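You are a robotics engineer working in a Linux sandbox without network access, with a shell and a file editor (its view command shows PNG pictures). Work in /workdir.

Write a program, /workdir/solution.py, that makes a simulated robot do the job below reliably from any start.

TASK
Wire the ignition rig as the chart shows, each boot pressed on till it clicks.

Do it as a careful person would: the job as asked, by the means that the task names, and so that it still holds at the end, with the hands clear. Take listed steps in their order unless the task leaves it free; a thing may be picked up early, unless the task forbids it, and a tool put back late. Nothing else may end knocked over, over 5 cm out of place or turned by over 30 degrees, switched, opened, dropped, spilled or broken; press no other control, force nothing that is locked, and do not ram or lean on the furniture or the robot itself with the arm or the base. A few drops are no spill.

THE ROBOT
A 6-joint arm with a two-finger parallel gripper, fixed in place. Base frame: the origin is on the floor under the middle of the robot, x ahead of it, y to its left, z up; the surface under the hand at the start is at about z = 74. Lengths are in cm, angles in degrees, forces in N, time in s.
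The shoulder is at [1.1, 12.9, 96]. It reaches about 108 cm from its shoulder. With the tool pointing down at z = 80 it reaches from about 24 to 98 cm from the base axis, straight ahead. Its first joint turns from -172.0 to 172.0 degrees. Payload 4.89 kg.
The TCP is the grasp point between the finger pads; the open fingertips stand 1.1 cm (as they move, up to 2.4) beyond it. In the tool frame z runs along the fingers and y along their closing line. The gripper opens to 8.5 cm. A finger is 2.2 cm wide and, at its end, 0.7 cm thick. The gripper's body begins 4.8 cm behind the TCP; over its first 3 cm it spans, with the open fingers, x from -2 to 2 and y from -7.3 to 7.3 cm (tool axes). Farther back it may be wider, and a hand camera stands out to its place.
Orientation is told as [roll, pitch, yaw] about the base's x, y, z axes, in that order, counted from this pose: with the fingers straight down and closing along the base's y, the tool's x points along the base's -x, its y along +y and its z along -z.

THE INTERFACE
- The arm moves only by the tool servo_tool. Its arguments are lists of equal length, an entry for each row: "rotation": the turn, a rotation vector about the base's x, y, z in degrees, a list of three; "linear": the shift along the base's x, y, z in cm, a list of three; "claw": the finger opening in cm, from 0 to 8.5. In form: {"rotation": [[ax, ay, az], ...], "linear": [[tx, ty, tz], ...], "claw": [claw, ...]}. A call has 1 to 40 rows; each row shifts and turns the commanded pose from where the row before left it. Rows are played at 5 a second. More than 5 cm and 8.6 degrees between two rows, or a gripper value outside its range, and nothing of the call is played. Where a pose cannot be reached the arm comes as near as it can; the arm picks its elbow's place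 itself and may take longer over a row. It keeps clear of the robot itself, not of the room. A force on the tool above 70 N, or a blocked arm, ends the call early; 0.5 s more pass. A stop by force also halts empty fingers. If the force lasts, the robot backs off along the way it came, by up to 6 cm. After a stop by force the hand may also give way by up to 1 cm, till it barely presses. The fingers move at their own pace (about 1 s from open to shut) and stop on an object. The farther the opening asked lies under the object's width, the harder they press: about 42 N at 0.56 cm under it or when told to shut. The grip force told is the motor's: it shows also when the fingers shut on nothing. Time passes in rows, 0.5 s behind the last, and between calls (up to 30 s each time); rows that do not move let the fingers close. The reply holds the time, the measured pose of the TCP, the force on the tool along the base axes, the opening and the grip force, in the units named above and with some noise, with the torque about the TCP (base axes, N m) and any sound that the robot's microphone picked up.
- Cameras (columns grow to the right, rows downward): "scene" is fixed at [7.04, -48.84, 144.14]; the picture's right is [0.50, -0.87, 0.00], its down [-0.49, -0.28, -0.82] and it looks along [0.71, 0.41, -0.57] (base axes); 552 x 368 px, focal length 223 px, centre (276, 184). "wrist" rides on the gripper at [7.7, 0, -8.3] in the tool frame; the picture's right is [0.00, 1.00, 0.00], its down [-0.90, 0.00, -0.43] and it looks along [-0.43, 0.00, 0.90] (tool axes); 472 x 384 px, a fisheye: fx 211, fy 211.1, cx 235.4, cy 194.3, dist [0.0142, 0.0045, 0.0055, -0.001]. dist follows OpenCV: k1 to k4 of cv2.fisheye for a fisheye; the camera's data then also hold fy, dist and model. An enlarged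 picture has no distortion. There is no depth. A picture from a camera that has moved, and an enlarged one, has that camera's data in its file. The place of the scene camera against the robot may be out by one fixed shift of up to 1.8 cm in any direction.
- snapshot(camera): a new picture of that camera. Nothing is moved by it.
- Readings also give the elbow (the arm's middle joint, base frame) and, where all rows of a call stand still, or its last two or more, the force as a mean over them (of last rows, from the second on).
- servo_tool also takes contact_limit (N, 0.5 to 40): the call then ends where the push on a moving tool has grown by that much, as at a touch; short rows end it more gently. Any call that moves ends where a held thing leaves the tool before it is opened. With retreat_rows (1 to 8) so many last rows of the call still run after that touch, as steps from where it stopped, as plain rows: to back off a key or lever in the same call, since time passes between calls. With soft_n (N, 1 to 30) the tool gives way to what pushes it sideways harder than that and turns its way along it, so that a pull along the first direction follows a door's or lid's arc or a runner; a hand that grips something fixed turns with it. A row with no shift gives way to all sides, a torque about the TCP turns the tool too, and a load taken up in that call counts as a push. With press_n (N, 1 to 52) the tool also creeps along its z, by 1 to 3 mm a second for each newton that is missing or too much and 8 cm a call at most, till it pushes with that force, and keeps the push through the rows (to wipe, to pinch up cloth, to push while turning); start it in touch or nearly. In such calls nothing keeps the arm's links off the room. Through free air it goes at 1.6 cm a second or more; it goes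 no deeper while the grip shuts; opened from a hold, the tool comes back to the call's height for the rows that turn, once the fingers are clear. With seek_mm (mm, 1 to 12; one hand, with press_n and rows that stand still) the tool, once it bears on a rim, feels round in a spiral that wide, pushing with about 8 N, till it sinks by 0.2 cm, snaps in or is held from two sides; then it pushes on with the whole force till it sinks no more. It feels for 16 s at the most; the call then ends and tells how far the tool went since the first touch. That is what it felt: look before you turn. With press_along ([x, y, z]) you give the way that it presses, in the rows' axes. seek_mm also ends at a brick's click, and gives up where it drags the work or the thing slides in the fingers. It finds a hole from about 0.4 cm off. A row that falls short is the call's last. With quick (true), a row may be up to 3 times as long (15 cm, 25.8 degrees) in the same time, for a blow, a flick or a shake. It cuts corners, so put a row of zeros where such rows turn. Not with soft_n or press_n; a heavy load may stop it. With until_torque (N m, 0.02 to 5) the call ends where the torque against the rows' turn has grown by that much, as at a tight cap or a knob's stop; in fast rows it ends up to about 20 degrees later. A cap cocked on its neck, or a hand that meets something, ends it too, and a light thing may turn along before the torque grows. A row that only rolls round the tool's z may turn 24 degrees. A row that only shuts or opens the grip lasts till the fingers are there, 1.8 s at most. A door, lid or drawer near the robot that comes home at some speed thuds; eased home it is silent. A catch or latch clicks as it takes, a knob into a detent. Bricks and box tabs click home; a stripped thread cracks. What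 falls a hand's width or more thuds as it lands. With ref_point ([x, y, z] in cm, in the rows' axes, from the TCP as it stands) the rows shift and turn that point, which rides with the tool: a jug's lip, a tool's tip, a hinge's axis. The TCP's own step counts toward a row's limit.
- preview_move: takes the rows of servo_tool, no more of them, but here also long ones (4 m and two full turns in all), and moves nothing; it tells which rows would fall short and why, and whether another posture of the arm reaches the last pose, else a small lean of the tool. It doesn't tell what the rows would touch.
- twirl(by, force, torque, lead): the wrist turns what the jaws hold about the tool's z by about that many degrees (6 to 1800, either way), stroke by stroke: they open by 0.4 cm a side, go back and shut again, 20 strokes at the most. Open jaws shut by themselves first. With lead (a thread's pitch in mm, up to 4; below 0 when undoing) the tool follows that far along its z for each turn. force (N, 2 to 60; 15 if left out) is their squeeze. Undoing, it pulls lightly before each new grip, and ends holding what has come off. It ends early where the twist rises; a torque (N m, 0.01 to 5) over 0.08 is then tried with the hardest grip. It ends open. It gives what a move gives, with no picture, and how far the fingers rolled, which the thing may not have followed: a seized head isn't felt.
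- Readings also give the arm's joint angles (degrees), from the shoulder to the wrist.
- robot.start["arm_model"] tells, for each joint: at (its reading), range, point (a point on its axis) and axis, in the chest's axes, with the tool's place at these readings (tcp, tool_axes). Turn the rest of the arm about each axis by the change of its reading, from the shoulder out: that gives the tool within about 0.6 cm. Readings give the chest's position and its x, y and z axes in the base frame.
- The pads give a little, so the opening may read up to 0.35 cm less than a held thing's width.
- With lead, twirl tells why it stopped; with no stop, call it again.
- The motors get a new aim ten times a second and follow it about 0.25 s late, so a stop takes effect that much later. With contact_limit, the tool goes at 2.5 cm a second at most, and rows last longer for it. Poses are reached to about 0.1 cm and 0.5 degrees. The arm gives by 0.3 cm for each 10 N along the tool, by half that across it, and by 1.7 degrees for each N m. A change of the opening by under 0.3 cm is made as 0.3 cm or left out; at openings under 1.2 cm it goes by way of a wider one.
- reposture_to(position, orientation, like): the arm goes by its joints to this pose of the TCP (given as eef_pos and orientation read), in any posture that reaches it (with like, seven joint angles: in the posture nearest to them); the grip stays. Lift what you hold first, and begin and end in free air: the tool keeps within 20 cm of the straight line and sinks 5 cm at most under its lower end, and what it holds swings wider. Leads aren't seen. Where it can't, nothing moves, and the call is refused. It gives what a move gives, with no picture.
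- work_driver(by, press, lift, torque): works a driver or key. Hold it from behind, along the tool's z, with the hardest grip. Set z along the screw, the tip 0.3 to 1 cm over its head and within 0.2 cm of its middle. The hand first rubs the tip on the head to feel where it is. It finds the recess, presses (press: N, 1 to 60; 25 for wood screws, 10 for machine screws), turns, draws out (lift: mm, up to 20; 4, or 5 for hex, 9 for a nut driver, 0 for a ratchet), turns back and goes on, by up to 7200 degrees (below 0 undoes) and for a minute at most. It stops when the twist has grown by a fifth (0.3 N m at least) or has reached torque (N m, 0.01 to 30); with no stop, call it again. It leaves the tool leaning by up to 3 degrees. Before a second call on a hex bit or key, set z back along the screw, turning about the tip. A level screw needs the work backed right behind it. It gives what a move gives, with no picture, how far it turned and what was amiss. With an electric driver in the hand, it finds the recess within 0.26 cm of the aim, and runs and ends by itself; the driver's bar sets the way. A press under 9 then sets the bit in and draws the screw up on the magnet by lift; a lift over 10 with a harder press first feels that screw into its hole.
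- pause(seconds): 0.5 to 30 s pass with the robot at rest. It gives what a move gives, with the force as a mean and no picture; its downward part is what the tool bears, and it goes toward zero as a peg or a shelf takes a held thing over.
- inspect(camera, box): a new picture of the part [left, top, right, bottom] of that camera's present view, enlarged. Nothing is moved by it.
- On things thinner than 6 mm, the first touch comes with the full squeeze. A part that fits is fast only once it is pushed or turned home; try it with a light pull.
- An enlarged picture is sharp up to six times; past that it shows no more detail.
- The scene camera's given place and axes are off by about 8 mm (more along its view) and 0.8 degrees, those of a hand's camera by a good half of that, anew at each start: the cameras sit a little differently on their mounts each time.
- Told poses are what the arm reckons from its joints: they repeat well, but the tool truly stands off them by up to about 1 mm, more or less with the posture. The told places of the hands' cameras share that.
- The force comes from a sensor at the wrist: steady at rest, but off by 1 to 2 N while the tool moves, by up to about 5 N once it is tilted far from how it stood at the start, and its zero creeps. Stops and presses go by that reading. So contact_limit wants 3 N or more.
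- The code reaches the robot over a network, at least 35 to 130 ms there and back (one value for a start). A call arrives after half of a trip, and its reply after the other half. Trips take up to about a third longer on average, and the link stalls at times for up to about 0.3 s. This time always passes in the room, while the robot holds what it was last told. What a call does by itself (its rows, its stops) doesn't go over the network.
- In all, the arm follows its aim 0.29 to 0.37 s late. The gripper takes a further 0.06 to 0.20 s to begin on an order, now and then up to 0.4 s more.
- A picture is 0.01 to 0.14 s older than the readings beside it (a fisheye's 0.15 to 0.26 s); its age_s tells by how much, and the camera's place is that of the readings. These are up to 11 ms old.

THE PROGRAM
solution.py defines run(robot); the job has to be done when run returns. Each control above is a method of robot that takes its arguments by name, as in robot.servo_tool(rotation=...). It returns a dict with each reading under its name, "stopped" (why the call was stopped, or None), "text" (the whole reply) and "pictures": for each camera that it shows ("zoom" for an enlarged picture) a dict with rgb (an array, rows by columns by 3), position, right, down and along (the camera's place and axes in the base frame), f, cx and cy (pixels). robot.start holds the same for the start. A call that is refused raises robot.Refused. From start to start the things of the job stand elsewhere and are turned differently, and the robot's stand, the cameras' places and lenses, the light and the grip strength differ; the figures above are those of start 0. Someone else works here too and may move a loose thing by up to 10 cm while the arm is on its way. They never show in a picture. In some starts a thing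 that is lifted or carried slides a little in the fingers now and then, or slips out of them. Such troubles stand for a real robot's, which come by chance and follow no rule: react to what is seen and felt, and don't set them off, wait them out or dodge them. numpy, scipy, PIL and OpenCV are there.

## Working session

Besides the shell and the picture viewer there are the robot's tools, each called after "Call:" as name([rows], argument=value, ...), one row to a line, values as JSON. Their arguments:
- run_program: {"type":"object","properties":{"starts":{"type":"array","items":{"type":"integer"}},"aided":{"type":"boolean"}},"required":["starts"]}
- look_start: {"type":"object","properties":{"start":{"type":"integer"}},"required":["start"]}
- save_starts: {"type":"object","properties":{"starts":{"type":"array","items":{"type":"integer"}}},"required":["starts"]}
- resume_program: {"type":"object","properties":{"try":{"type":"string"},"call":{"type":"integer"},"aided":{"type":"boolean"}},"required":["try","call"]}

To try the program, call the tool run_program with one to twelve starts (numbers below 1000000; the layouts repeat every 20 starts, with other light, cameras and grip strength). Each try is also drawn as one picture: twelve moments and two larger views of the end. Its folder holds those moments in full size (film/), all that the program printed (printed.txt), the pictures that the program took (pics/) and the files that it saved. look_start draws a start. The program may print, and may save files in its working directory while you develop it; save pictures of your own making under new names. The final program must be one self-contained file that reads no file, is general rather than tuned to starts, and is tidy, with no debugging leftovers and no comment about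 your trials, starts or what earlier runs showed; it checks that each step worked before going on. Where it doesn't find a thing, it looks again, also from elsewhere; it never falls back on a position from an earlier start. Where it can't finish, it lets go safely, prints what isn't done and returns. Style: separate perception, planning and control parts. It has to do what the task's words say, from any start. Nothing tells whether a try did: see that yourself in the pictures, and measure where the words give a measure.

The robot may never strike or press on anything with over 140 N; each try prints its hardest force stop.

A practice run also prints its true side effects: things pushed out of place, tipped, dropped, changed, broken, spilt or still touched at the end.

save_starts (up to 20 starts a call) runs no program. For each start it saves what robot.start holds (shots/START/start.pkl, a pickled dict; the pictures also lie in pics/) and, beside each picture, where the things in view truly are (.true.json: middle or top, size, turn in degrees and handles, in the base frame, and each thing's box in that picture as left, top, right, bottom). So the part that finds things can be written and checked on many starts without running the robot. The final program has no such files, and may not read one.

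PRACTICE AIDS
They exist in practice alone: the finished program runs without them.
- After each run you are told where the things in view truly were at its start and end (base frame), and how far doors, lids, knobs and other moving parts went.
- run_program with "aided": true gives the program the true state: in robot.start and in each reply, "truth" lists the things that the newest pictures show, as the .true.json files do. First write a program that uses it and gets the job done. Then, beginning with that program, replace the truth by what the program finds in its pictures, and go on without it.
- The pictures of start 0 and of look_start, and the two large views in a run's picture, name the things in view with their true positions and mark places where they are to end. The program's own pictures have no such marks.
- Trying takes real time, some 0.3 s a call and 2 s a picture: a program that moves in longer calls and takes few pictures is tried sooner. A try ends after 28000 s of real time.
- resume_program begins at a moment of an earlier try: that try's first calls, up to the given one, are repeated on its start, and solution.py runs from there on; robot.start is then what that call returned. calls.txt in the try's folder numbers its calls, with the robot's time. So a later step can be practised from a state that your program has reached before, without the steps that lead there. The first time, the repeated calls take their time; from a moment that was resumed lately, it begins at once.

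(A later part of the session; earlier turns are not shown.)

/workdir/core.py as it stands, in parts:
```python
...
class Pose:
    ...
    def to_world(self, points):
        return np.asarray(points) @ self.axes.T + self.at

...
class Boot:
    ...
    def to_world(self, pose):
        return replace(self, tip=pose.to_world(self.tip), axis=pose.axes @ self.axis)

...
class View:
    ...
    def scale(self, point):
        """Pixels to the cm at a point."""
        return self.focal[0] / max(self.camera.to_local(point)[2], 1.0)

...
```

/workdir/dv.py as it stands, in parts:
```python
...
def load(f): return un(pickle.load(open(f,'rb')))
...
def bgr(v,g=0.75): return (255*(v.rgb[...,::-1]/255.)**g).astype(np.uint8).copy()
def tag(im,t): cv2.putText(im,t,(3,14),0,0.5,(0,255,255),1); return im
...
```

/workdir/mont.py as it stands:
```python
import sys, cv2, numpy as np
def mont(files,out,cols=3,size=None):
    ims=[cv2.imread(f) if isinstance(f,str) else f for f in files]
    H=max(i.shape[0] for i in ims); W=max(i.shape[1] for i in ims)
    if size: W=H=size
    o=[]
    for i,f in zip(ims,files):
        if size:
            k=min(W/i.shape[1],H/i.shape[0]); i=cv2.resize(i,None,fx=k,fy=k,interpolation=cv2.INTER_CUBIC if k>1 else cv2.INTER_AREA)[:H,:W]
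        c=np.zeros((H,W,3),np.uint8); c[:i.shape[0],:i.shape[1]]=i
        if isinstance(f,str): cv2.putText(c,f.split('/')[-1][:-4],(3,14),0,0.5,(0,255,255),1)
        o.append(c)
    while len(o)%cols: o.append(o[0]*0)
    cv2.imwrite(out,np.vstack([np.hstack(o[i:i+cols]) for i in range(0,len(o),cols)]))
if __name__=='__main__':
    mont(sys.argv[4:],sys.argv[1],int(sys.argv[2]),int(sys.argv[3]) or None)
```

```bash
cd /workdir && cat src/c_planning.py
```

```text
# =============================================================================
# Planning
# =============================================================================

TRAVEL_HEIGHT = 29.5
PAD_HALF_WIDTH = 1.1
WRAP_LIMIT = 130.0


class Arm:
    """Kinematics of the six-joint arm, elbow up, from the robot's own description."""

    def __init__(self, start):
        model = start["arm_model"]
        chest = Pose(np.array(start["chest position"]), np.array(start["chest axes"]).T)
        points, axes = chest.to_world(model["point"]), unit(model["axis"]) @ chest.axes.T
        side = axes[1]
        self.base = points[0]
        self.upper = np.linalg.norm(np.cross(points[3] - points[1], side))
        self.fore = np.linalg.norm(np.cross(points[4] - points[3], side))
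        self.offset = (points[5] - self.base) @ side
        self.link = abs((points[6] - points[5]) @ axes[5])
        self.hand = (chest.to_world(model["tcp"]) - points[5]) @ axes[6]
        self.limits = np.delete(model["range"], 2, axis=0) + [[3, -3], [3, -3], [12, -6], [5, -5], [5, -5], [5, -5]]
        self.limits[4] = [15, 165]

    def solve(self, poses):
        """Joint angles (NaN where out of reach), and spheres around the links."""
        at, axes = np.array([pose.at for pose in poses]), np.array([pose.axes for pose in poses])
        tool_x, tool_z = axes[..., 0], axes[..., 2]
        wrist = at - self.hand * tool_z
        x, y, _ = (wrist - self.base).T
        with np.errstate(invalid="ignore"):
            pan = np.arctan2(y, x) - np.arcsin(self.offset / np.hypot(x, y))
            out = np.column_stack([np.cos(pan), np.sin(pan), 0 * pan])
            side = np.cross(UP, out)
            link = unit(np.cross(tool_z, side))
            knuckle = wrist - self.link * link
            reach, rise = np.sum((knuckle - self.base) * out, axis=1), knuckle[:, 2] - self.base[2]
            bend = np.arccos((reach ** 2 + rise ** 2 - self.upper ** 2 - self.fore ** 2) / (2 * self.upper * self.fore))
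            lean = np.arctan2(reach, rise) - np.arctan2(self.fore * np.sin(bend), self.upper + self.fore * np.cos(bend))
            pitch = lean + bend + np.arctan2(link[:, 2], np.sum(link * out, axis=1))
            swing = np.arccos(np.sum(tool_z * side, axis=1))
            roll = np.arctan2(np.sum(tool_x * np.cross(link, tool_z), axis=1), -np.sum(tool_x * link, axis=1))
        joints = np.degrees(np.column_stack([pan, lean, bend, pitch, swing, roll]))
        joints[~np.all((joints > self.limits[:, 0]) & (joints < self.limits[:, 1]), axis=1)] = np.nan
        elbow = self.base + self.upper * (out * np.sin(lean)[:, None] + UP * np.cos(lean)[:, None])
        forearm = knuckle - self.offset * side
        centres = [wrist - 1.5 * tool_z, wrist + 4 * tool_z, (wrist + knuckle) / 2, knuckle - 1.5 * link,
                   (knuckle + forearm) / 2, forearm, 0.8 * forearm + 0.2 * elbow, 0.6 * forearm + 0.4 * elbow]
        return joints, np.concatenate([np.stack(centres, axis=1), np.full((len(at), len(centres), 1), 6.0)], axis=2)

    def reaches(self, pose):
        return np.isfinite(self.solve([pose])[0]).all()


def fingertip_reach(opening):
    """How far the fingertips stand beyond the TCP."""
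    return np.sqrt(5.715 ** 2 - (opening / 2 - 0.49) ** 2) - 3.29


def hand_spheres(opening):
    """Spheres (x, y, z, radius) in the tool frame that fill the gripper and its camera."""
    half, tip = opening / 2, fingertip_reach(opening)
    finger = [(x, half + 0.38, tip - back, 0.38) for x in (-0.72, 0, 0.72) for back in (0.38, 1.1, 1.8, 2.6, 3.4)]
    finger += [(x, half + y, tip, 0.0) for x in (-PAD_HALF_WIDTH, PAD_HALF_WIDTH) for y in (0, 0.75)]
    finger += [(0, half + 0.75, tip - 1.5, 0.6), (0, half + 0.9, tip - 2.6, 0.8)]
    finger += [(x, y, z, 1.0) for x in (-0.5, 0.5) for y, z in (
        (half + 1.0, tip - 4.0), (half + 2.4, tip - 5.0), (half / 2 + 4.2, tip - 7.0), (5.7, -7.0), (4.5, -8.0))]
    finger += [(x, y, z, 0.8) for x in (-1.2, 1.2) for y, z in ((half + 0.8, tip - 5.6), (half / 2 + 1.1, -5.2))]
    finger += [(0, 2.2, -8.0, 2.3)]
    body = [(0, 0, -11.3, 4.0), (0, 0, -14.5, 4.1), (0, 0, -17.5, 4.4),
            (8.3, 0, -9.6, 2.3), (6.0, 0, -11.3, 0.9), (4.6, 0, -12.2, 0.9)]
    return np.vstack([finger, np.array(finger) * [1, -1, 1, 1], body])


def boot_spheres(boot):
    shape = boot.shape
    along = np.linspace(shape.shoulder, shape.length - 0.6 * shape.radius, 4)
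    return np.column_stack([boot.tip + along[:, None] * boot.axis, np.full(4, shape.radius)])


@dataclass(frozen=True, eq=False)
class Scene:
    """What the hand has to keep clear of.  Cables give way, all else is hard."""
    arm: Arm
    rig: Rig
    boots: tuple = ()
    cables: np.ndarray = None

    def without(self, boot):
        """The scene less this boot and the first of its cable."""
        own = segment_distance(self.cables, boot.mouth, boot.tip - 3.5 * boot.axis) < 0.9
        return replace(self, boots=tuple(b for b in self.boots if b is not boot), cables=self.cables[~own])

    def room(self, spheres):
        """Gap between each sphere and the hard things."""
        centres = spheres[..., :3]
        gaps = [centres[..., 2] - self.rig.table + 0.15, self.rig.distance(centres)]
        return np.min(gaps + [boot.distance(centres) for boot in self.boots], axis=0) - spheres[..., 3]

    def rate(self, poses, opening, load=None):
        """For each tool pose: the least gap (-inf if out of reach), and how far cables are pushed."""
        joints, links = self.arm.solve(poses)
        fine = np.isfinite(joints).all(axis=1)
        gaps, pushes = np.full(len(poses), -np.inf), np.zeros(len(poses))
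        local = hand_spheres(opening) if load is None else np.vstack([hand_spheres(opening), boot_spheres(load)])
        for n in np.flatnonzero(fine):
            spheres = np.vstack([np.column_stack([poses[n].to_world(local[:, :3]), local[:, 3]]), links[n]])
            gaps[n] = self.room(spheres).min()
            near = self.cables[np.linalg.norm(self.cables - poses[n].backed(6).at, axis=1) < 16]
            if len(near):
                apart = np.linalg.norm(near[:, None] - spheres[:, :3], axis=-1) - spheres[:, 3]
                pushes[n] = np.clip(CABLE_RADIUS + 0.8 - apart.min(axis=1), 0, 2).sum() * 0.15
        return gaps, pushes


def heading_of(axes):
    """The heading of a tool, taken from its closing line."""
    return wrapped(bearing_of(axes[:, 1]) - 90)


def between(start, goal, long_way=False, step=2.5):
    """Poses on a straight line to the goal, turning about the upright one way or the other."""
    first, last = heading_of(start.axes), heading_of(goal.axes)
    sweep = wrapped(last - first)
    if long_way:
        sweep -= np.copysign(360, sweep)
    lean = turn(-UP * first) @ start.axes
    change = turn_of(turn(-UP * last) @ goal.axes @ lean.T)
    count = int(max(np.linalg.norm(goal.at - start.at) / step, np.hypot(sweep, np.linalg.norm(change)) / 7.5)) + 1
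    return [Pose(start.at + share * (goal.at - start.at), turn(UP * (first + share * sweep)) @ turn(share * change) @ lean)
            for share in np.arange(1, count + 1) / count]


def raised(arm, pose, height):
    """The pose lifted to a height, and drawn in or pushed out as far as the arm needs."""
    lifted = pose.shifted(UP * max(0.0, height - pose.at[2]))
    inward = unit((arm.base - pose.at) * [1, 1, 0])
    options = (lifted.shifted(inward * shift) for shift in (0, 3, 6, -3, 10, -6, 15, 20))
    return next((option for option in options if arm.reaches(option)), lifted)


def routes(scene, start, goal, height, opening, load=None):
    """Clear ways up to a height above the table, across and down, each with its push on cables."""
    up, over = (raised(scene.arm, pose, scene.rig.table + height) for pose in (start, goal))
    inward = unit((scene.arm.base - (up.at + over.at) / 2) * [1, 1, 0])
    floor = min(0.25, scene.rate([start, goal], opening, load)[0].clip(-0.5).min() - 0.1)
    for detour in (0, 8, -8, 16):
        for long_way in (False, True):
            level = between(up, over, long_way)
            level = [pose.shifted(inward * detour * np.sin(np.pi * (n + 1) / len(level))) for n, pose in enumerate(level)]
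            poses = between(start, up) + level + between(over, goal)
            joints = scene.arm.solve(poses)[0]
            if np.isfinite(joints).all() and np.abs(np.diff(joints, axis=0)).max() < 40:
                gaps, pushes = scene.rate(poses, opening, load)
                if gaps.min() > floor:
                    yield poses, pushes.sum()


def look_pose(point, heading, slant, distance, ahead=12.0):
    """Tool pose whose camera sees a point from `slant` off the vertical, clear of the fingers."""
    axes = tool_axes(heading, slant - ahead)
    sight = np.sin(np.radians(slant)) * bearing(heading) - np.cos(np.radians(slant)) * UP
    return Pose(point - distance * sight - axes @ CAMERA_IN_TOOL, axes)


def in_sight(scene, eye, points):
    """The share of the points that nothing hard hides from an eye."""
    lines = points[:, None] + unit(eye - points)[:, None] * np.arange(1.5, 22, 0.5)[:, None]
    return np.mean(scene.room(np.insert(lines, 3, 0.1, axis=-1)).min(axis=1) > 0)


def look_poses(scene, point, slant, distance, headings, count, rise=0.0):
    """Up to `count` free poses that see a point from well apart; early headings are preferred."""
    probes = point + np.array([[0, 0, 0], [0, 0, 1.5], [0.9, 0, 0], [-0.9, 0, 0], [0, 0.9, 0], [0, -0.9, 0]])
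    options = []
    for rank, heading in enumerate(headings):
        heading += scene.rig.yaw
        pose = look_pose(point + UP * rise, heading, slant, distance)
        shortfall = scene.rig.table + TRAVEL_HEIGHT - pose.at[2]
        pose = look_pose(point + UP * rise, heading, slant, distance + max(0.0, shortfall) / np.cos(np.radians(slant)))
        if scene.rate([pose], 3.0)[0][0] > 1.5:
            options.append((1 - in_sight(scene, pose.to_world(CAMERA_IN_TOOL), probes) + 0.02 * rank, heading, pose))
    chosen = []
    for _, heading, pose in sorted(options, key=lambda option: option[0]):
        if len(chosen) < count and all(abs(wrapped(heading - other)) >= 35 for other, _ in chosen):
            chosen.append((heading, pose))
    return [pose for _, pose in sorted(chosen, key=lambda option: option[0])]


@dataclass(frozen=True, eq=False)
class Grip:
    """A way to take hold of something: the tool's pose and the opening to come in with."""
    pose: Pose
    opening: float
    cost: float


def grip_pose(boot, facing, slant, depth, proud):
    """Tool pose that holds a boot at `slant` to the fingers, with the camera on the side `facing`.

    The boot's axis passes `depth` inside the pads' trailing corner, and its
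    mouth stands `proud` beyond their leading corner.
    """
    sine, cosine = np.sin(np.radians(slant)), np.cos(np.radians(slant))
    tool_x, tool_z = sine * boot.axis + cosine * facing, cosine * boot.axis - sine * facing
    corner = boot.mouth - (2 * PAD_HALF_WIDTH * sine + proud) * boot.axis - depth * facing
    at = corner + PAD_HALF_WIDTH * tool_x - fingertip_reach(2 * boot.shape.radius) * tool_z
    return Pose(at, np.column_stack([tool_x, np.cross(tool_z, tool_x), tool_z]))


def boot_grips(scene, boot, anchor=None):
    """Grips on a boot from which it can be pressed on, the best first.

    `anchor` is the lead's other end, if that is fast.
    """
    scene = scene.without(boot)
    width = 2 * boot.shape.radius
    proud = 0.4 if boot.shape is SHORT else 0.8
    _, top = across(boot.axis)
    top = top if top[2] >= 0 else -top
    if abs(boot.axis[2]) > 0.6:
        choices = product(range(0, 360, 15), (28, 35, 42), ((0.95, proud, 0), (0.7, proud, 0.4), (0.85, proud + 0.45, 0.8)))
    else:
        choices = product((0, -15, 15), (25, 30, 35, 42), ((0.72, proud, 0), (0.5, proud, 0.7)))
    poses, costs = [], []
    for roll, slant, (depth, proud, cost) in choices:
        pose = grip_pose(boot, turn(boot.axis * roll) @ top, slant, depth, proud)
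        side = 0 if anchor is None else abs(cable_side(pose, boot.tip, anchor))
        if side < WRAP_LIMIT - 10:
            poses.append(pose)
            costs.append(cost + 0.03 * (slant - 25) + 0.02 * max(0, side - 90) + 2 * abs(pose.axes[2, 1]))
    grips = []
    for spare in (1.5, 0.8):
        rated = [scene.rate([pose.backed(back) for pose in poses], opening)
                 for back, opening in ((0, width), (0, width + spare), (2, width + spare), (5, width + spare))]
        gaps, pushes = np.min([r[0] for r in rated], axis=0), np.sum([r[1] for r in rated], axis=0)
        total = costs + pushes + 0.5 * (1.5 - spare) + np.clip(0.6 - gaps, 0, 1)
        grips += [Grip(poses[n], width + spare, total[n]) for n in np.flatnonzero(gaps > 0.2)]
    return sorted(grips, key=lambda grip: grip.cost)


def cable_side(pose, point, anchor):
    """Where a lead's fast end lies as seen from the hand at `point`: 0 ahead, 180 behind the camera."""
    return wrapped(bearing_of(anchor - point) - heading_of(pose.axes))


def seat_pose(held, terminal, heading):
    """Tool pose at which the boot in the hand sits home on a terminal."""
    level = tool_axes(heading, 0)
    axes = aligning(level @ held.axis, -UP) @ level
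    return Pose(terminal.seat - axes @ held.mouth, axes)


def seat_options(scene, held, terminal):
    """Clear poses for pressing the held boot onto a terminal, each with a cost."""
    poses = [seat_pose(held, terminal, scene.rig.yaw + heading) for heading in range(-180, 180, 10)]
    width = 2 * held.shape.radius
    rated = [scene.rate([pose.shifted(UP * lift).backed(back) for pose in poses], opening)
             for lift, back, opening in ((0, 0, width + 0.9), (terminal.depth + 1, 0, width), (0, 4, width + 0.9))]
    gaps, pushes = np.min([r[0] for r in rated], axis=0), np.sum([r[1] for r in rated], axis=0)
    return [(poses[n], pushes[n] + 2 * np.clip(0.7 - gaps[n], 0, 1)) for n in np.flatnonzero(gaps > 0.15)]


def hanging_partner(held, side):
    """Where a lead's other boot hangs beside the upright boot in the hand, in the tool's frame."""
    return replace(held, shape=SHORT, tip=held.tip + 3.0 * held.axis + [0, np.copysign(3.9, side), 0])


def plan_first_end(scene, start, held, side, terminal, other):
    """The way to above a terminal, such that the free end hangs clear and toward its own terminal."""
    options = []
    for pose, cost in seat_options(scene, held, terminal):
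        partner = hanging_partner(held, side).to_world(pose)
        astray = wrapped(bearing_of(partner.tip - terminal.top) - bearing_of(other.top - terminal.top))
        crowding = sum(max(0.0, 5.0 - np.linalg.norm((post.top - partner.tip)[:2]))
                       for post in scene.rig.terminals.values() if post is not terminal)
        options.append((cost + (astray / 50) ** 2 + crowding, pose))
    for _, pose in sorted(options, key=lambda option: option[0]):
        hover = pose.shifted(UP * (terminal.depth + 2))
        for poses, _ in routes(scene, start, hover, TRAVEL_HEIGHT, 2 * held.shape.radius, held):
            return poses
    raise Setback(f"the {terminal.name} cannot be got at")


def plan_second_end(scene, start, held, anchor, terminal):
    """The way to above a terminal with a lead's free end, such that it does not wind round the hand."""
    bow = arch(anchor, terminal.seated_boot(held.colour).tip)[:-12]
    natural = cable_side(start, start.to_world(held.tip), anchor)
    options = []
    for pose, cost in seat_options(replace(scene, cables=np.concatenate([scene.cables, bow])), held, terminal):
        side = cable_side(pose, terminal.top, anchor)
        if abs(side) < WRAP_LIMIT - 10:
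            options.append((cost + ((side - natural) / 90) ** 2 + 0.02 * max(0, abs(side) - 80), pose))
    ways = []
    for cost, pose in sorted(options, key=lambda option: option[0])[:8]:
        hover = pose.shifted(UP * (terminal.depth + 2))
        for height in (14, 18, 21, 24):
            for poses, push in islice(routes(scene, start, hover, height, 2 * held.shape.radius, held), 3):
                if all(abs(cable_side(step, step.to_world(held.tip), anchor)) < WRAP_LIMIT for step in poses):
                    ways.append((cost + 0.3 * push + 0.05 * height + 0.03 * len(poses), poses))
    if not ways:
        raise Setback(f"the {terminal.name} cannot be got at")
    return min(ways, key=lambda way: way[0])[1]


def arch(a, b):
    """Points on the bow that a lead makes between two upright boots' tips."""
    share = np.linspace(0, 1, 90)[:, None]
    for lift in np.arange(20.0, 4.0, -0.5):
        points = ((1 - share) ** 3 * a + 3 * (1 - share) ** 2 * share * (a + lift * UP)
                  + 3 * (1 - share) * share ** 2 * (b + lift * UP) + share ** 3 * b)
        if np.linalg.norm(np.diff(points, axis=0), axis=1).sum() < CABLE_LENGTH:
            break
    return points


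def calibration_poses(rig):
    """Poses that see the cap and the coil from all round, and from both sides of the lens's axis."""
    middle = rig.frame.to_world([0, 6.5, 9])
    poses = []
    for heading, slant, distance, ahead, aside in ((0, 15, 29, 12, 13), (100, 30, 28, 25, 10), (0, 10, 42, 12, 0),
                                                   (0, 15, 29, 12, -13), (-100, 30, 28, 25, 10), (0, 45, 38, 12, 0)):
        pose = look_pose(middle, rig.yaw + heading, slant, distance, ahead)
        poses.append(pose.shifted(aside * pose.axes[:, 1]))
    return middle, poses
```

```bash
cd /workdir && cat src/d_control.py src/e_job.py dev_log.py dv.py lg.sh build.sh
```

```text
# =============================================================================
# Control
# =============================================================================

class Hand:
    """Moves the tool, works the fingers and takes pictures."""

    MAX_ROWS = 40

    def __init__(self, robot):
        self.robot = robot
        self.mount = np.zeros(6)
        self._read(robot.start)
        self.claw = min(8.5, self.opening)
        self.lens = robot.start["pictures"]["wrist"]
        told = View(self.lens, self.mount).camera
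        self.camera_in_tool = Pose(self.pose.to_local(told.at), self.pose.axes.T @ told.axes)

    def _read(self, reply):
        axes = Rotation.from_euler("xyz", reply["orientation"], degrees=True).as_matrix() @ TOOL_DOWN
        self.pose = Pose(np.array(reply["eef_pos"], float), axes)
        self.force = np.array(reply["force"], float)
        self.opening = reply["opening"]
        self.stopped = reply.get("stopped")
        self.heard = str(reply.get("heard", ""))

    def rows(self, shifts, turns=None, **options):
        """Play rows with the grip as it is; True if they all ran."""
        turns = np.zeros((len(shifts), 3)) if turns is None else turns
        for first in range(0, len(shifts), self.MAX_ROWS):
            part = slice(first, first + self.MAX_ROWS)
            self._read(self.robot.servo_tool(rotation=np.asarray(turns[part], float).tolist(),
                                             linear=np.asarray(shifts[part], float).tolist(),
                                             claw=[self.claw] * len(shifts[part]), **options))
            if self.stopped:
                return False
        return True

    def rest(self, seconds=0.5):
        self._read(self.robot.pause(seconds=seconds))

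    def follow(self, poses, guard=None):
        """Go through the poses; a push of `guard` ends the move with a Setback."""
        chain = [self.pose] + list(poses) + [poses[-1]]
        shifts = [b.at - a.at for a, b in zip(chain, chain[1:])]
        turns = [turn_of(b.axes @ a.axes.T) for a, b in zip(chain, chain[1:])]
        done = self.rows(shifts, turns, **({"contact_limit": guard} if guard else {}))
        if not done or np.linalg.norm(self.pose.at - poses[-1].at) > 1.0:
            raise Setback(f"the hand did not get where it was sent ({self.stopped or 'it fell short'})")

    def move(self, goal, step=2.5, guard=None):
        self.follow(between(self.pose, goal, step=step), guard)

    def settle(self, goal):
        """Take out what the last move fell short by."""
        for _ in range(2):
            miss = np.linalg.norm(goal.at - self.pose.at), np.linalg.norm(turn_of(goal.axes @ self.pose.axes.T))
            if miss[0] > 0.05 or miss[1] > 0.4:
                self.move(goal, step=1.0)

    def set_opening(self, claw):
        self.claw = float(claw)
        self.rows(np.zeros((3, 3)))

    def overview(self):
        self.rest()
        return View(self.robot.snapshot(camera="wrist")["pictures"]["wrist"], self.mount)

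    def close_up(self, point, radius, rest=True):
        """An enlarged picture of what lies within a radius of a point."""
        if rest:
            self.rest()
        axes = self.pose.axes @ self.camera_in_tool.axes
        now = View({**self.lens, "position": self.pose.to_world(self.camera_in_tool.at),
                    "right": axes[:, 0], "down": axes[:, 1], "along": axes[:, 2]}, self.mount)
        size = np.array(now.rgb.shape[1::-1])
        half = np.clip(now.focal[0] * np.arctan2(radius, np.linalg.norm(point - now.camera.at)), 39, 130)
        middle = np.clip(now.project(point), half, size - half)
        box = [int(value) for value in np.r_[middle - half, middle + half]]
        return View(self.robot.inspect(camera="wrist", box=box)["pictures"]["zoom"], self.mount)

    def nudge(self, shift):
        """A small step, after which the force is read at rest."""
        self.rows([shift, np.zeros(3), np.zeros(3), np.zeros(3)])

    def press(self, held, terminal):
        """Push the held boot down over a terminal, yielding sideways; True at the click.

        The push is taken off again in any case.
        """
        self.rest()
        zero, clicked = self.force, False
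        for _ in range(45):
            push, sunk = self.force - zero, terminal.top[2] - self.pose.to_world(held.mouth)[2]
            if clicked or self.stopped or sunk > terminal.depth + 0.7 or push[2] > (56 if sunk > 0.6 else 22):
                break
            give = 0.012 * push[:2]
            self.nudge([*(give / max(1.0, np.linalg.norm(give) / 0.12)), -0.25])
            clicked = any(sound in self.heard for sound in ("snap", "click"))
        for _ in range(5):
            push = self.force - zero
            if np.linalg.norm(push) < 2.5:
                break
            self.nudge(push * [0.012, 0.012, 0.028])
        return clicked


class Job:
    """The steps of the job, and what is known to be done."""

    def __init__(self, robot):
        self.hand, self.arm = Hand(robot), Arm(robot.start)
        self.rig = None
        self.leads = []
        self.seated = {}

    # ---- Getting about ------------------------------------------------------

    def scene(self, boots=(), cables=()):
        """The rig with what is fitted to it, and these further boots and cables."""
        bows = [arch(self.seated[a].tip, self.seated[b].tip) for _, a, b in self.leads
                if a in self.seated and b in self.seated]
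        return Scene(self.arm, self.rig, (*self.seated.values(), *boots),
                     np.concatenate([np.zeros((0, 3)), *bows, *cables]))

    def travel(self, goal, scene=None, load=None):
        for poses, _ in routes(scene or self.scene(), self.hand.pose, goal, TRAVEL_HEIGHT, self.hand.opening, load):
            return self.hand.follow(poses)
        raise Setback("there is no clear way for the hand")

    # ---- Looking ------------------------------------------------------------

    def find_rig(self):
        hand = self.hand
        height = TABLE_GUESS + 40
        for x, y in ((62, -8), (62, -28), (62, 12), (45, -8), (75, -8)):
            hand.move(hand.pose.shifted(UP * (height - hand.pose.at[2])), step=4)
            hand.move(Pose(np.array([x, y, height]), TOOL_DOWN), step=4)
            self.rig = sight_rig(hand.overview())
            if self.rig is None:
                continue
            middle, poses = calibration_poses(self.rig)
            pictures = []
            for pose in filter(self.arm.reaches, poses):
                self.travel(pose)
                pictures.append(hand.close_up(middle, 12.5).picture)
            found = calibrate(pictures, self.rig)
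            if found:
                self.rig, hand.mount = found
                return
        raise Setback("the rig was not found")

    def read_chart(self):
        """Fill in the leads as (colour, first terminal, second terminal), the rear towers' first."""
        middle = self.rig.chart.to_world([0, 16, 0])
        for heading, slant, distance in ((0, 55, 40), (15, 45, 36), (-15, 60, 46)):
            self.travel(look_pose(middle, self.rig.yaw + heading, slant, distance, ahead=25))
            towers = read_chart(self.hand.close_up(middle, 17), self.rig)
            if towers:
                leads = [("red", plug, tower) for plug, tower in towers.items()] + [("blue", "coil", "centre tower")]
                self.leads = sorted(leads, key=lambda lead: -Rig.TOWERS[lead[2]][0])
                return
        raise Setback("the chart could not be read")

    def survey(self, point, radius, slant, headings, top, rise=0.0):
        """The loose boots and the cables up to height `top` round a point, seen from several sides."""
        views = []
        for pose in look_poses(self.scene(), point, slant, 28, headings, 3, rise):
            self.travel(pose)
            views.append(self.hand.close_up(point + UP * rise, radius))
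        if len(views) < 3:
            raise Setback("a place cannot be seen from enough sides")
        boots = [boot for boot in find_boots(views, point, radius + 2, self.rig)
                 if all(seated.distance(boot.middle) > 0 for seated in self.seated.values())]
        return boots, [cable_cloud(views, colour, self.rig.table - 0.3, self.rig.table + top) for colour in ("red", "blue")]

    def loose_patches(self, colour):
        """Patches of cable on the table, left and right of the rig."""
        for side in (35, -28):
            self.travel(raised(self.arm, Pose(self.rig.frame.to_world([-3, side, 0]), tool_axes(self.rig.yaw, 5)),
                               self.rig.table + 38))
            patches = [patch for kind, patch in lead_patches(self.hand.overview(), self.rig)
                       if kind == colour and (self.rig.frame.to_local(patch)[:, 1].mean() - 3.5) * side > 0]
            yield from sorted(patches, key=lambda patch: abs(len(patch) - 175))

    # ---- Handling -----------------------------------------------------------

    def held_now(self, expected):
        """The boot as it sits in the fingers now."""
        hand = self.hand
        view = hand.close_up(hand.pose.to_world(expected.middle), 3.2)
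        if abs(hand.opening - 2 * expected.shape.radius) > 0.3:
            raise Setback("the boot is not in the fingers")
        held = boot_in_hand(view, hand.pose, expected)
        if held.support < 0.4:
            raise Setback("the boot is not seen in the fingers")
        return held

    def pick(self, scene, boot, anchor=None):
        """Take a boot; gives it in the tool's frame."""
        hand = self.hand
        ways = [(grip.cost + 0.3 * push, grip, poses) for grip in boot_grips(scene, boot, anchor)[:12] for poses, push in
                islice(routes(scene, hand.pose, grip.pose.backed(5), TRAVEL_HEIGHT, grip.opening), 1)]
        if not ways:
            raise Setback("a boot cannot be got at")
        _, grip, poses = min(ways, key=lambda way: way[0])
        hand.set_opening(grip.opening)
        hand.follow(poses)
        seen = fit_boot([hand.close_up(boot.middle, 4)], boot, leash=lambda fit: 0.3 * (fit.middle - boot.middle))
        if seen.support < 0.4 or np.linalg.norm(seen.middle - boot.middle) > 0.3:
            raise Setback("the boot has moved")
        hand.move(grip.pose, step=1.2, guard=15)
        hand.settle(grip.pose)
        boot_in_hand(hand.close_up(boot.middle, 3.2), hand.pose, boot.to_local(hand.pose))
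        hand.set_opening(0)
        return self.held_now(centred(boot.to_local(hand.pose)))

    def press_on(self, held, terminal):
        """From above a terminal: press the boot on, let go and draw back."""
        hand = self.hand
        heading = heading_of(hand.pose.axes)
        for along, aside in ((0, 0), (0.3, 0), (-0.3, 0), (0, 0.3), (0, -0.3)):
            held = self.held_now(held)
            seat = seat_pose(held, terminal, heading).shifted(along * bearing(heading) + aside * bearing(heading + 90))
            hand.move(seat.shifted(UP * (terminal.depth + 0.5)), step=1.0, guard=15)
            hand.settle(seat.shifted(UP * (terminal.depth + 0.5)))
            if hand.press(held, terminal):
                self.seated[terminal.name] = terminal.seated_boot(held.colour)
                hand.set_opening(2 * held.shape.radius + 0.9)
                hand.move(hand.pose.backed(7), step=1.2)
                return
            hand.move(seat.shifted(UP * (terminal.depth + 2)), step=1.0)
        raise Setback(f"the boot did not click onto the {terminal.name}")

    def fit_first_end(self, colour, terminal, other):
        hand = self.hand
        for patch in self.loose_patches(colour):
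            middle = (patch.min(axis=0) + patch.max(axis=0)) / 2
            boots, cables = self.survey(middle, np.linalg.norm(patch - middle, axis=1).max() + 5, 30,
                                        (0, 90, -90, 45, -45, 135, -135), 7)
            wanted = [boot for boot in boots if boot.colour == colour and boot.shape is terminal.shape]
            if wanted:
                break
        else:
            raise Setback(f"no loose {colour} lead was found")
        boot = wanted[0]
        held = self.pick(self.scene(boots, cables), boot)
        partner = min((other for other in boots if other is not boot and other.colour == colour),
                      key=lambda other: np.linalg.norm(other.tip - boot.tip)).to_local(hand.pose)
        upright = seat_pose(held, terminal, heading_of(hand.pose.axes)).axes
        self.travel(raised(self.arm, Pose(hand.pose.at, upright), self.rig.table + TRAVEL_HEIGHT), load=held)
        hand.follow(plan_first_end(self.scene(), hand.pose, held, partner.tip[1], terminal, other))
        hanging = hanging_partner(held, partner.tip[1]).to_world(hand.pose).middle - UP * (terminal.depth + 2)
        self.press_on(held, terminal)
        return hanging

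    def fit_second_end(self, colour, first, terminal, hanging):
        hand = self.hand
        boots, cables = self.survey(hanging, 12, 55, (0, 50, -50, 90, -90, 25, -25, 125, -125), 27, 8)
        wanted = [boot for boot in boots if boot.colour == colour and boot.shape is terminal.shape]
        if not wanted:
            raise Setback(f"the free end of the lead on the {first.name} was not found")
        boot = min(wanted, key=lambda boot: np.linalg.norm(boot.middle - hanging))
        anchor = self.seated[first.name].tip
        held = self.pick(self.scene(boots, cables), boot, anchor)
        hand.follow(plan_second_end(self.scene(), hand.pose, held, anchor, terminal), guard=10)
        self.press_on(held, terminal)

    def work(self):
        self.find_rig()
        self.read_chart()
        for colour, first, second in self.leads:
            first, second = self.rig.terminals[first], self.rig.terminals[second]
            self.fit_second_end(colour, first, second, self.fit_first_end(colour, first, second))
        self.travel(raised(self.arm, self.hand.pose, self.rig.table + TRAVEL_HEIGHT))


def run(robot):
    Job(robot).work()


# ---- dev logging ----
import pickle, time, traceback
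_log = open('log.txt', 'w'); _n = [0]; _H = [None]
def L(*a):
    with np.printoptions(precision=2, suppress=True, linewidth=200):
        print(f'[{_n[0]}]', *a, file=_log, flush=True)
def B(b): 
    with np.printoptions(precision=2, suppress=True): return f'<{b.colour} {b.shape.name} mid {b.middle} ax {b.axis} s {b.support:.2f}>'
def show(x):
    if isinstance(x, Boot): return B(x)
    if isinstance(x, Terminal): return x.name
    if isinstance(x, Pose): 
        return f'P({np.round(x.at,1)} h{heading_of(x.axes):.0f} z{np.round(x.axes[:,2],2)})'
    if isinstance(x, np.ndarray): return f'arr{x.shape}' if x.size > 6 else str(np.round(x, 2))
    if isinstance(x, (list, tuple)): return '[' + ', '.join(map(show, x[:12])) + ']'
    if isinstance(x, (str, int, float, bool)) or x is None: return str(round(x, 2) if isinstance(x, float) else x)
    return type(x).__name__
def wrap(owner, name, dump=False, skip=1):
    f = getattr(owner, name) if isinstance(owner, type) else owner[name]
    def g(*a, **k):
        t = time.process_time()
        if isinstance(owner, type): L('>', name, *map(show, a[skip:]))
        try: r = f(*a, **k)
        except Setback as e:
            L('!', name, e); raise
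        if r is not None: L('<', name, show(r), f'{time.process_time()-t:.1f}s')
        if dump:
            strip = lambda x: ('view', x.picture, _H[0].mount) if isinstance(x, View) else [strip(y) for y in x] if isinstance(x, list) else x
            pickle.dump(_plain([strip(x) for x in a] + [r]), open(f'{name}_{_n[0]:04d}.pkl', 'wb'))
        return r
    if isinstance(owner, type): setattr(owner, name, g)
    else: owner[name] = g
def _plain(x):
    if isinstance(x, Boot): return ('boot', x.shape.name, x.colour, x.tip, x.axis, x.support)
    if isinstance(x, Pose): return ('pose', x.at, x.axes)
    if isinstance(x, Rig): return ('rig', x.frame.at, x.yaw)
    if isinstance(x, list): return [_plain(y) for y in x]
    return x
class Spy:
    def __init__(self, robot): self._r = robot; self.start = robot.start; self.Refused = robot.Refused
    def __getattr__(self, name):
        f = getattr(self._r, name)
        def g(**k):
            r = f(**k); _n[0] += 1
            if r.get('stopped') or r.get('heard'): L('   reply', name, r.get('stopped'), r.get('heard'), r.get('force'))
            return r
        return g
for _name in [n for n in vars(Job) if not n.startswith('_') and n not in ('scene', 'travel', 'work') and callable(getattr(Job, n)) and not __import__('inspect').isgeneratorfunction(getattr(Job, n))]: wrap(Job, _name)
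wrap(Hand, 'press')
_p1, _p2 = plan_first_end, plan_second_end
def plan_first_end(*a):
    r = _p1(*a); L('plan1', round(a[3], 1), show(a[1]), show(r[-1])); return r
def plan_second_end(*a):
    r = _p2(*a); L('plan2', show(a[1]), show(r[-1]), 'top', round(max(p.at[2] for p in r) - 74, 1), 'side', [round(cable_side(p, p.to_world(a[2].tip), a[3])) for p in r[::3]]); return r
wrap(globals(), 'find_boots', True); wrap(globals(), 'boot_in_hand', True)
_nudge = Hand.nudge
def nudge(self, shift):
    _nudge(self, shift); L('     nudge', np.array(shift), 'at', self.pose.at, 'F', self.force, 'op', self.opening)
Hand.nudge = nudge
_init = Hand.__init__
def init(self, robot): _init(self, robot); _H[0] = self
Hand.__init__ = init
_cal = calibrate
def calibrate(p, r):
    x = _cal(p, r); L('calibrate', len(p), x and (x[0].frame.at, round(x[0].yaw, 2), x[1])); return x
_run = run
def run(robot):
    try: _run(Spy(robot))
    except Exception:
        L(traceback.format_exc()[-700:]); print(traceback.format_exc()[-150:])
    print('calls', _n[0], 'cpu', round(time.process_time()))
import pickle, numpy as np, cv2, sys, glob
from core import *
from mont import mont
np.set_printoptions(precision=2,suppress=True,linewidth=160)
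def un(x):
    if isinstance(x,list): return [un(y) for y in x]
    if isinstance(x,tuple) and x and isinstance(x[0],str):
        if x[0]=='view': return View(x[1],x[2])
        if x[0]=='boot': return Boot(SHORT if x[1]=='short' else LONG,*x[2:])
        if x[0]=='pose': return Pose(*x[1:])
        if x[0]=='rig': return Rig(*x[1:])
    return x
def load(f): return un(pickle.load(open(f,'rb')))
def draw_boot(im,v,b,col=(0,255,0),r=14):
    rows=outline(b,v.camera.at); P,_=outline_points(b,v.camera.at,rows)
    for p in v.project(P): cv2.circle(im,tuple(np.round(np.clip(p,-999,999)*16).astype(int)),r,col,-1,cv2.LINE_AA,4)
def bgr(v,g=0.75): return (255*(v.rgb[...,::-1]/255.)**g).astype(np.uint8).copy()
def tag(im,t): cv2.putText(im,t,(3,14),0,0.5,(0,255,255),1); return im
def pics(f,redo=False):
    d=load(f); t=f.split('start')[-1][:-4].replace('find_boots','').replace('boot_in_hand','')
    if 'in_hand' in f:
        v,tool,e,r=d
        if redo: r=boot_in_hand(v,tool,e)
        im=bgr(v); draw_boot(im,v,r.to_world(tool),r=22); return [tag(im,f'{t} {r.support:.2f}')]
    vs,bs=d[0],d[-1]; out=[]
    if redo: bs=find_boots(*d[:-1])
    for v in vs:
        im=bgr(v)
        for b in bs: draw_boot(im,v,b,(0,255,0) if b.shape is SHORT else (0,255,255))
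        out.append(tag(im,t+' '+' '.join(f'{b.support:.2f}' for b in bs)))
    return out
if __name__=='__main__':
    redo='-r' in sys.argv; a=[x for x in sys.argv[1:] if x!='-r']
    mont([im for f in a[2:] for im in pics(f,redo)],'v/a.png',int(a[0]),int(a[1]) or None)
#!/bin/bash
grep -v -e "   nudge" -e "held_now [<]" -e "< survey" -e "> press <" -e "< pick" $1/log.txt | cut -c1-${2:-240}
#!/bin/bash
cd /workdir; cat src/[a-z]_*.py > solution.py; cp solution.py core.py
if [ -n "$1" ]; then cat "$1" >> solution.py; fi
python3 -c "import solution"
```

```bash
cd /workdir && ls runs runs/012_start5 | head -80 && ./lg.sh runs/012_start5 200 | tail -50
```

```text
runs:
002_start1
003_start0
004_start0
005_start0
006_start0
007_start1
007_start10
007_start14
007_start18
007_start19
007_start2
007_start3
007_start5
007_start6
007_start8
008_start0
008_start2
009_start5
010_start5
011_start5
012_start5

runs/012_start5:
boot_in_hand_0046.pkl
boot_in_hand_0049.pkl
boot_in_hand_0053.pkl
boot_in_hand_0089.pkl
boot_in_hand_0092.pkl
boot_in_hand_0095.pkl
boot_in_hand_0111.pkl
boot_in_hand_0131.pkl
boot_in_hand_0153.pkl
boot_in_hand_0180.pkl
calls.txt
film
film.png
find_boots_0037.pkl
find_boots_0080.pkl
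log.txt
pics
printed.txt
solution.py
[25] > fit_first_end red plug 1 rear left tower
[28] > survey [62.6  20.   74.16] 12.33 30 [0, 90, -90, 45, -45, 135, -135] 7
[37] < find_boots [<red long mid [62.18 11.57 74.73] ax [-0.34 -0.94 -0.03] s 0.91>, <red short mid [57.86 12.62 74.79] ax [-0.34 -0.94 -0.07] s 0.81>] 2.5s
[37] > pick Scene <red long mid [62.18 11.57 74.73] ax [-0.34 -0.94 -0.03] s 0.91>
[46] < boot_in_hand <red long mid [-0.54 -0.    1.9 ] ax [ 0.44 -0.    0.9 ] s 1.00> 0.0s
[49] < boot_in_hand <red long mid [-0.55  0.    1.96] ax [0.42 0.   0.91] s 0.76> 0.0s
[50] plan1 4.4 P([ 62.6  12.8 103.3] h70 z[ 0.14  0.4  -0.91]) P([69.6 -4.5 88.6] h140 z[-0.32  0.27 -0.91])
[51] > press_on <red long mid [-0.55  0.    1.96] ax [0.42 0.   0.91] s 0.76> plug 1
[53] < boot_in_hand <red long mid [-0.57  0.    1.91] ax [0.45 0.   0.89] s 0.72> 0.0s
[68]    reply servo_tool None snap [-1.9, -0.9, 8.9]
[69] < press True 0.0s
[71] < fit_first_end [66.12 -6.6  80.53] 3.3s
[71] > fit_second_end red plug 1 rear left tower [66.12 -6.6  80.53]
[71] > survey [66.12 -6.6  80.53] 12 55 [0, 50, -50, 90, -90, 25, -25, 125, -125] 27 8
[80] < find_boots [<red short mid [65.94 -6.28 80.47] ax [ 0.09  0.18 -0.98] s 0.89>, <red long mid [68.61 -3.61 83.28] ax [ 0.01  0.01 -1.  ] s 0.75>] 2.5s
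[80] > pick Scene <red short mid [65.94 -6.28 80.47] ax [ 0.09  0.18 -0.98] s 0.89> [68.57 -3.65 85.17]
[89] < boot_in_hand <red short mid [-0.25  0.    2.03] ax [0.51 0.   0.86] s 0.65> 0.2s
[92] < boot_in_hand <red short mid [-0.34 -0.    1.73] ax [ 0.3  -0.    0.95] s 0.67> 0.2s
[92] plan2 P([64.9 -7.2 81.8] h30 z[ 0.48  0.39 -0.79]) P([ 58.3 -16.8  87.4] h40 z[ 0.23  0.19 -0.95]) top 13.9 side [17, 18, 14]
[93] > press_on <red short mid [-0.34 -0.    1.73] ax [ 0.3  -0.    0.95] s 0.67> rear left tower
[95] < boot_in_hand <red short mid [-0.31 -0.    1.82] ax [ 0.31 -0.    0.95] s 0.73> 0.2s
[108] < press False 0.0s
[111] < boot_in_hand <red short mid [-0.33  0.    1.76] ax [0.37 0.   0.93] s 0.66> 0.2s
[128] < press False 0.0s
[131] < boot_in_hand <red short mid [-0.3   0.    1.85] ax [0.15 0.   0.99] s 0.59> 0.2s
[146]    reply servo_tool stopped in row 3: the force on the tool passed its limit at 70 N (the readings are from after the stop); the commanded pose is now the measured one None [0.2, 0.2, 2.6]
[150] < press False 0.0s
[153] < boot_in_hand <red short mid [-0.28 -0.    1.97] ax [ 0.25 -0.    0.97] s 0.55> 0.2s
[177] < press False 0.1s
[180] < boot_in_hand <red short mid [-0.28  0.    1.99] ax [ 0.25 -0.    0.97] s 0.62> 0.2s
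[195] < press False 0.0s
[196] ! press_on the boot did not click onto the rear left tower
[196] ! fit_second_end the boot did not click onto the rear left tower
[196] ~~^^
  File "solution.py", line 1314, in work
    self.fit_second_end(colour, first, second, self.fit_first_end(colour, first, second))
    ~~~~~~~~~~~~~~~~~~~^^^^^^^^^^^^^^^^^^^^^^^^^^^^^^^^^^^^^^^^^^^^^^^^^^^^^^^^^^^^^^^^^^
  File "solution.py", line 1344, in g
    try: r = f(*a, **k)
             ~^^^^^^^^^
  File "solution.py", line 1307, in fit_second_end
    self.press_on(held, terminal)
    ~~~~~~~~~~~~~^^^^^^^^^^^^^^^^
  File "solution.py", line 1344, in g
    try: r = f(*a, **k)
             ~^^^^^^^^^
  File "solution.py", line 1273, in press_on
    raise Setback(f"the boot did not click onto the {terminal.name}")
<run_path>.Setback: the boot did not click onto the rear left tower
```

```bash
cd /workdir && cat > t17.py <<'E'
from dv import *
ims=[]
for n in (46,49,53,89,92,95):
    v,tool,e,r=load(f'runs/012_start5/boot_in_hand_{n:04d}.pkl')
    print(n, v.rgb.shape, v.focal, v.scale(tool.to_world(e.middle)), e.middle, e.axis)
    im=bgr(v); ims.append(tag(im,str(n)))
mont(ims,'v/a.png',3,520)
E
python3 t17.py
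```

```text
46 (472, 472, 3) [891.3 891.3] 69.75546929424593 [-0.58  0.03  1.82] [0.42 0.   0.91]
49 (472, 472, 3) [902.4 902.4] 70.31951518874915 [-0.59  0.    1.87] [ 0.42 -0.    0.91]
53 (472, 472, 3) [915. 915.] 70.46655561210383 [-0.55  0.    1.96] [0.42 0.   0.91]
89 (472, 472, 3) [899.4 899.4] 69.93750026971712 [-0.32  0.    1.89] [0.47 0.   0.88]
92 (472, 472, 3) [890.3 890.3] 69.42016036918353 [-0.28  0.    1.85] [ 0.47 -0.    0.89]
95 (472, 472, 3) [886.3 886.3] 69.72680457028694 [-0.34 -0.    1.73] [ 0.3  -0.    0.95]
```

View /workdir/v/a.png

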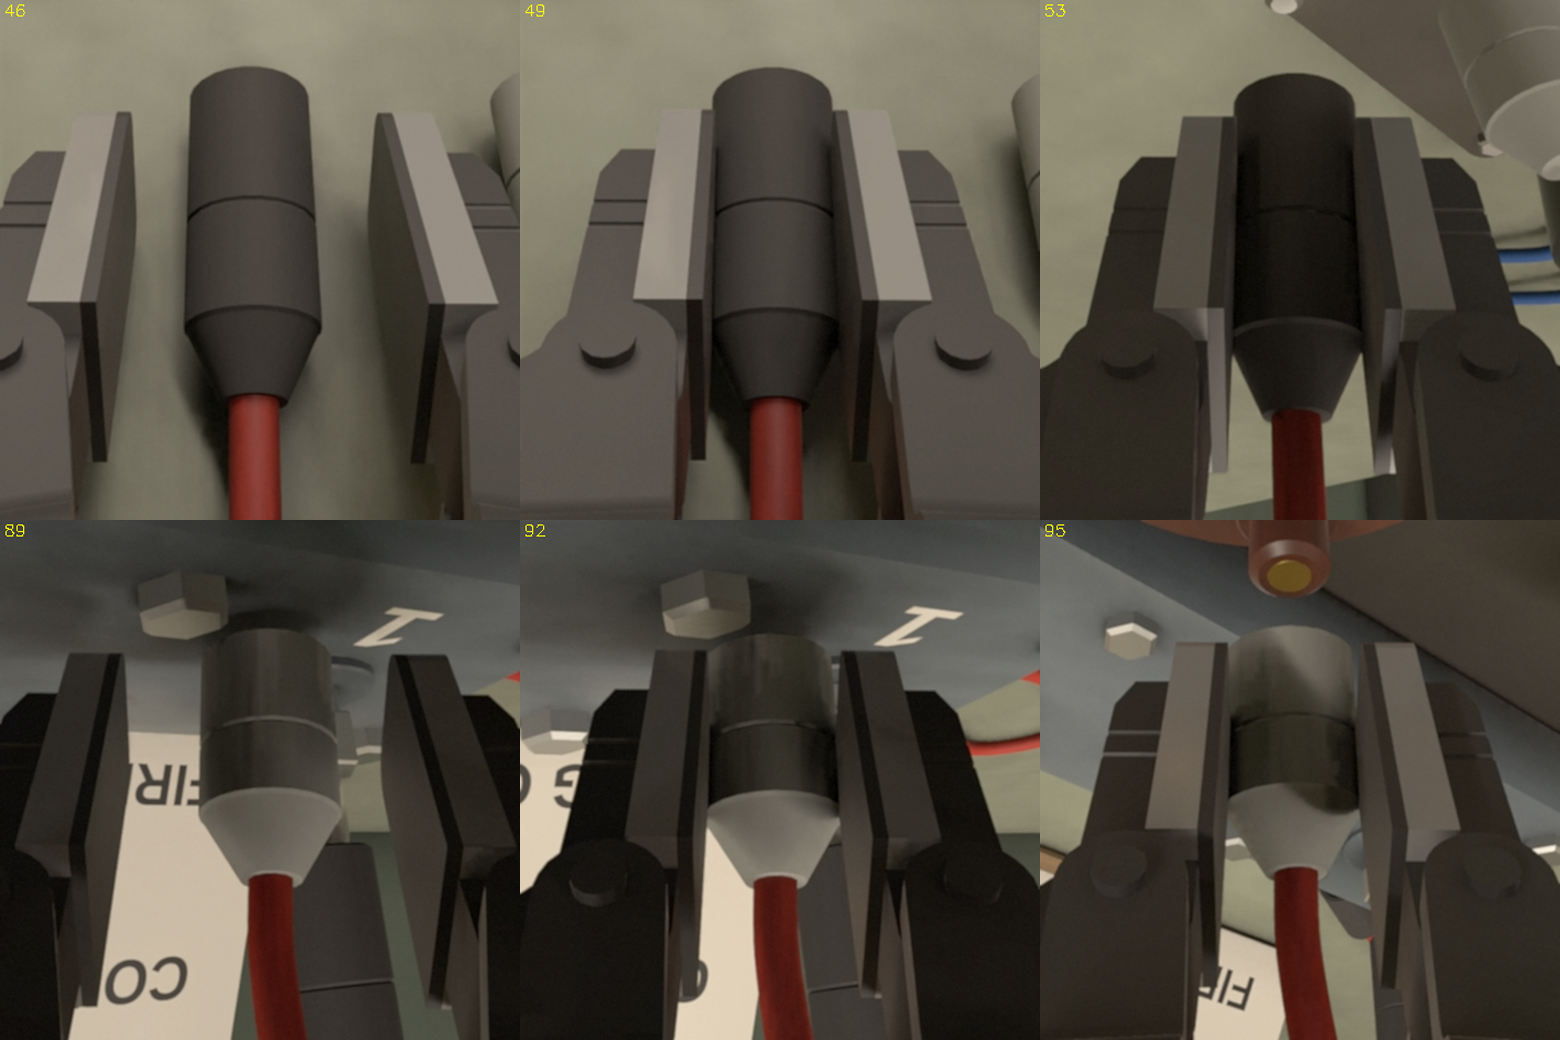

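```bash
cd /workdir && ls shots/5 shots/5/pics 2>/dev/null; python3 - <<'E'
import json,glob
f=sorted(glob.glob('shots/5/**/*.true.json',recursive=True))[0]
d=json.load(open(f)); 
for x in (d if isinstance(d,list) else d.get('things',d))[:40]: print(json.dumps(x)[:260])
E
sed -n 1,200p runs/012_start5/log.txt | grep -A18 "^\[95\] > press" | cut -c1-200
```

```text
shots/5:
pics
start.pkl

shots/5/pics:
000_scene.json
000_scene.png
000_scene.true.json
000_wrist.json
000_wrist.png
000_wrist.true.json
{"name": "blue coil lead", "centre": [42.2, 11.5, 74.4], "corners": [[37.8, 5.2, 74.9], [42.0, 3.9, 74.9], [46.0, 16.5, 74.3], [42.7, 17.7, 74.3]], "top_z": 75.0, "box": [206, 251, 226, 286]}
{"name": "short tower boot", "centre": [37.3, 3.8, 74.9], "size": [1.8, 1.8, 3.2], "yaw": -98.0, "tilt": 90, "foot_top_z": [74.0, 75.8], "box": [223, 243, 229, 251]}
{"name": "short tower boot", "centre": [41.5, 2.4, 74.9], "size": [1.8, 1.8, 3.2], "yaw": -127.0, "tilt": 90, "foot_top_z": [74.0, 75.8], "box": [212, 243, 218, 251]}
{"name": "red plug lead", "centre": [63.0, 20.5, 74.4], "corners": [[58.5, 14.1, 74.9], [63.0, 13.5, 74.8], [67.1, 24.9, 74.3], [63.9, 26.5, 74.3]], "top_z": 75.0, "box": [134, 287, 169, 337]}
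{"name": "short tower boot", "centre": [58.0, 12.6, 74.9], "size": [1.8, 1.8, 3.2], "yaw": -104.0, "tilt": 90, "foot_top_z": [74.0, 75.8], "box": [166, 277, 175, 288]}
{"name": "long plug boot", "centre": [62.3, 11.6, 74.8], "size": [1.6, 1.6, 4.2], "yaw": -110.0, "tilt": 90, "foot_top_z": [74.0, 75.6], "box": [152, 278, 162, 291]}
{"name": "red plug lead", "centre": [79.6, 12.1, 74.4], "corners": [[73.9, 6.5, 74.9], [78.3, 5.2, 74.8], [84.3, 15.7, 74.3], [81.5, 17.8, 74.3]], "top_z": 75.0, "box": [73, 282, 121, 327]}
{"name": "short tower boot", "centre": [73.2, 5.2, 74.9], "size": [1.8, 1.8, 3.2], "yaw": -114.0, "tilt": 90, "foot_top_z": [74.0, 75.8], "box": [119, 273, 130, 283]}
{"name": "long plug boot", "centre": [77.3, 3.5, 74.8], "size": [1.6, 1.6, 4.2], "yaw": -120.0, "tilt": 90, "foot_top_z": [74.0, 75.6], "box": [106, 271, 119, 284]}
{"name": "red plug lead", "centre": [46.8, -48.4, 74.4], "corners": [[43.7, -41.2, 74.9], [45.2, -53.9, 74.3], [48.9, -53.6, 74.3], [48.2, -41.6, 74.8]], "top_z": 75.0}
{"name": "short tower boot", "centre": [43.5, -39.8, 74.9], "size": [1.8, 1.8, 3.2], "yaw": -78.0, "tilt": 90, "foot_top_z": [74.0, 75.8]}
{"name": "long plug boot", "centre": [47.9, -39.6, 74.8], "size": [1.6, 1.6, 4.2], "yaw": -31.0, "tilt": 90, "foot_top_z": [74.0, 75.6]}
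{"name": "red plug lead", "centre": [60.8, -48.0, 74.4], "corners": [[57.5, -52.5, 74.3], [61.0, -53.6, 74.3], [64.5, -42.1, 74.8], [60.4, -40.2, 74.9]], "top_z": 75.0, "box": [160, 184, 176, 197]}
{"name": "short tower boot", "centre": [60.7, -38.7, 74.9], "size": [1.8, 1.8, 3.2], "yaw": -98.0, "tilt": 90, "foot_top_z": [74.0, 75.8]}
{"name": "long plug boot", "centre": [64.9, -40.1, 74.8], "size": [1.6, 1.6, 4.2], "yaw": -52.0, "tilt": 90, "foot_top_z": [74.0, 75.6]}
```

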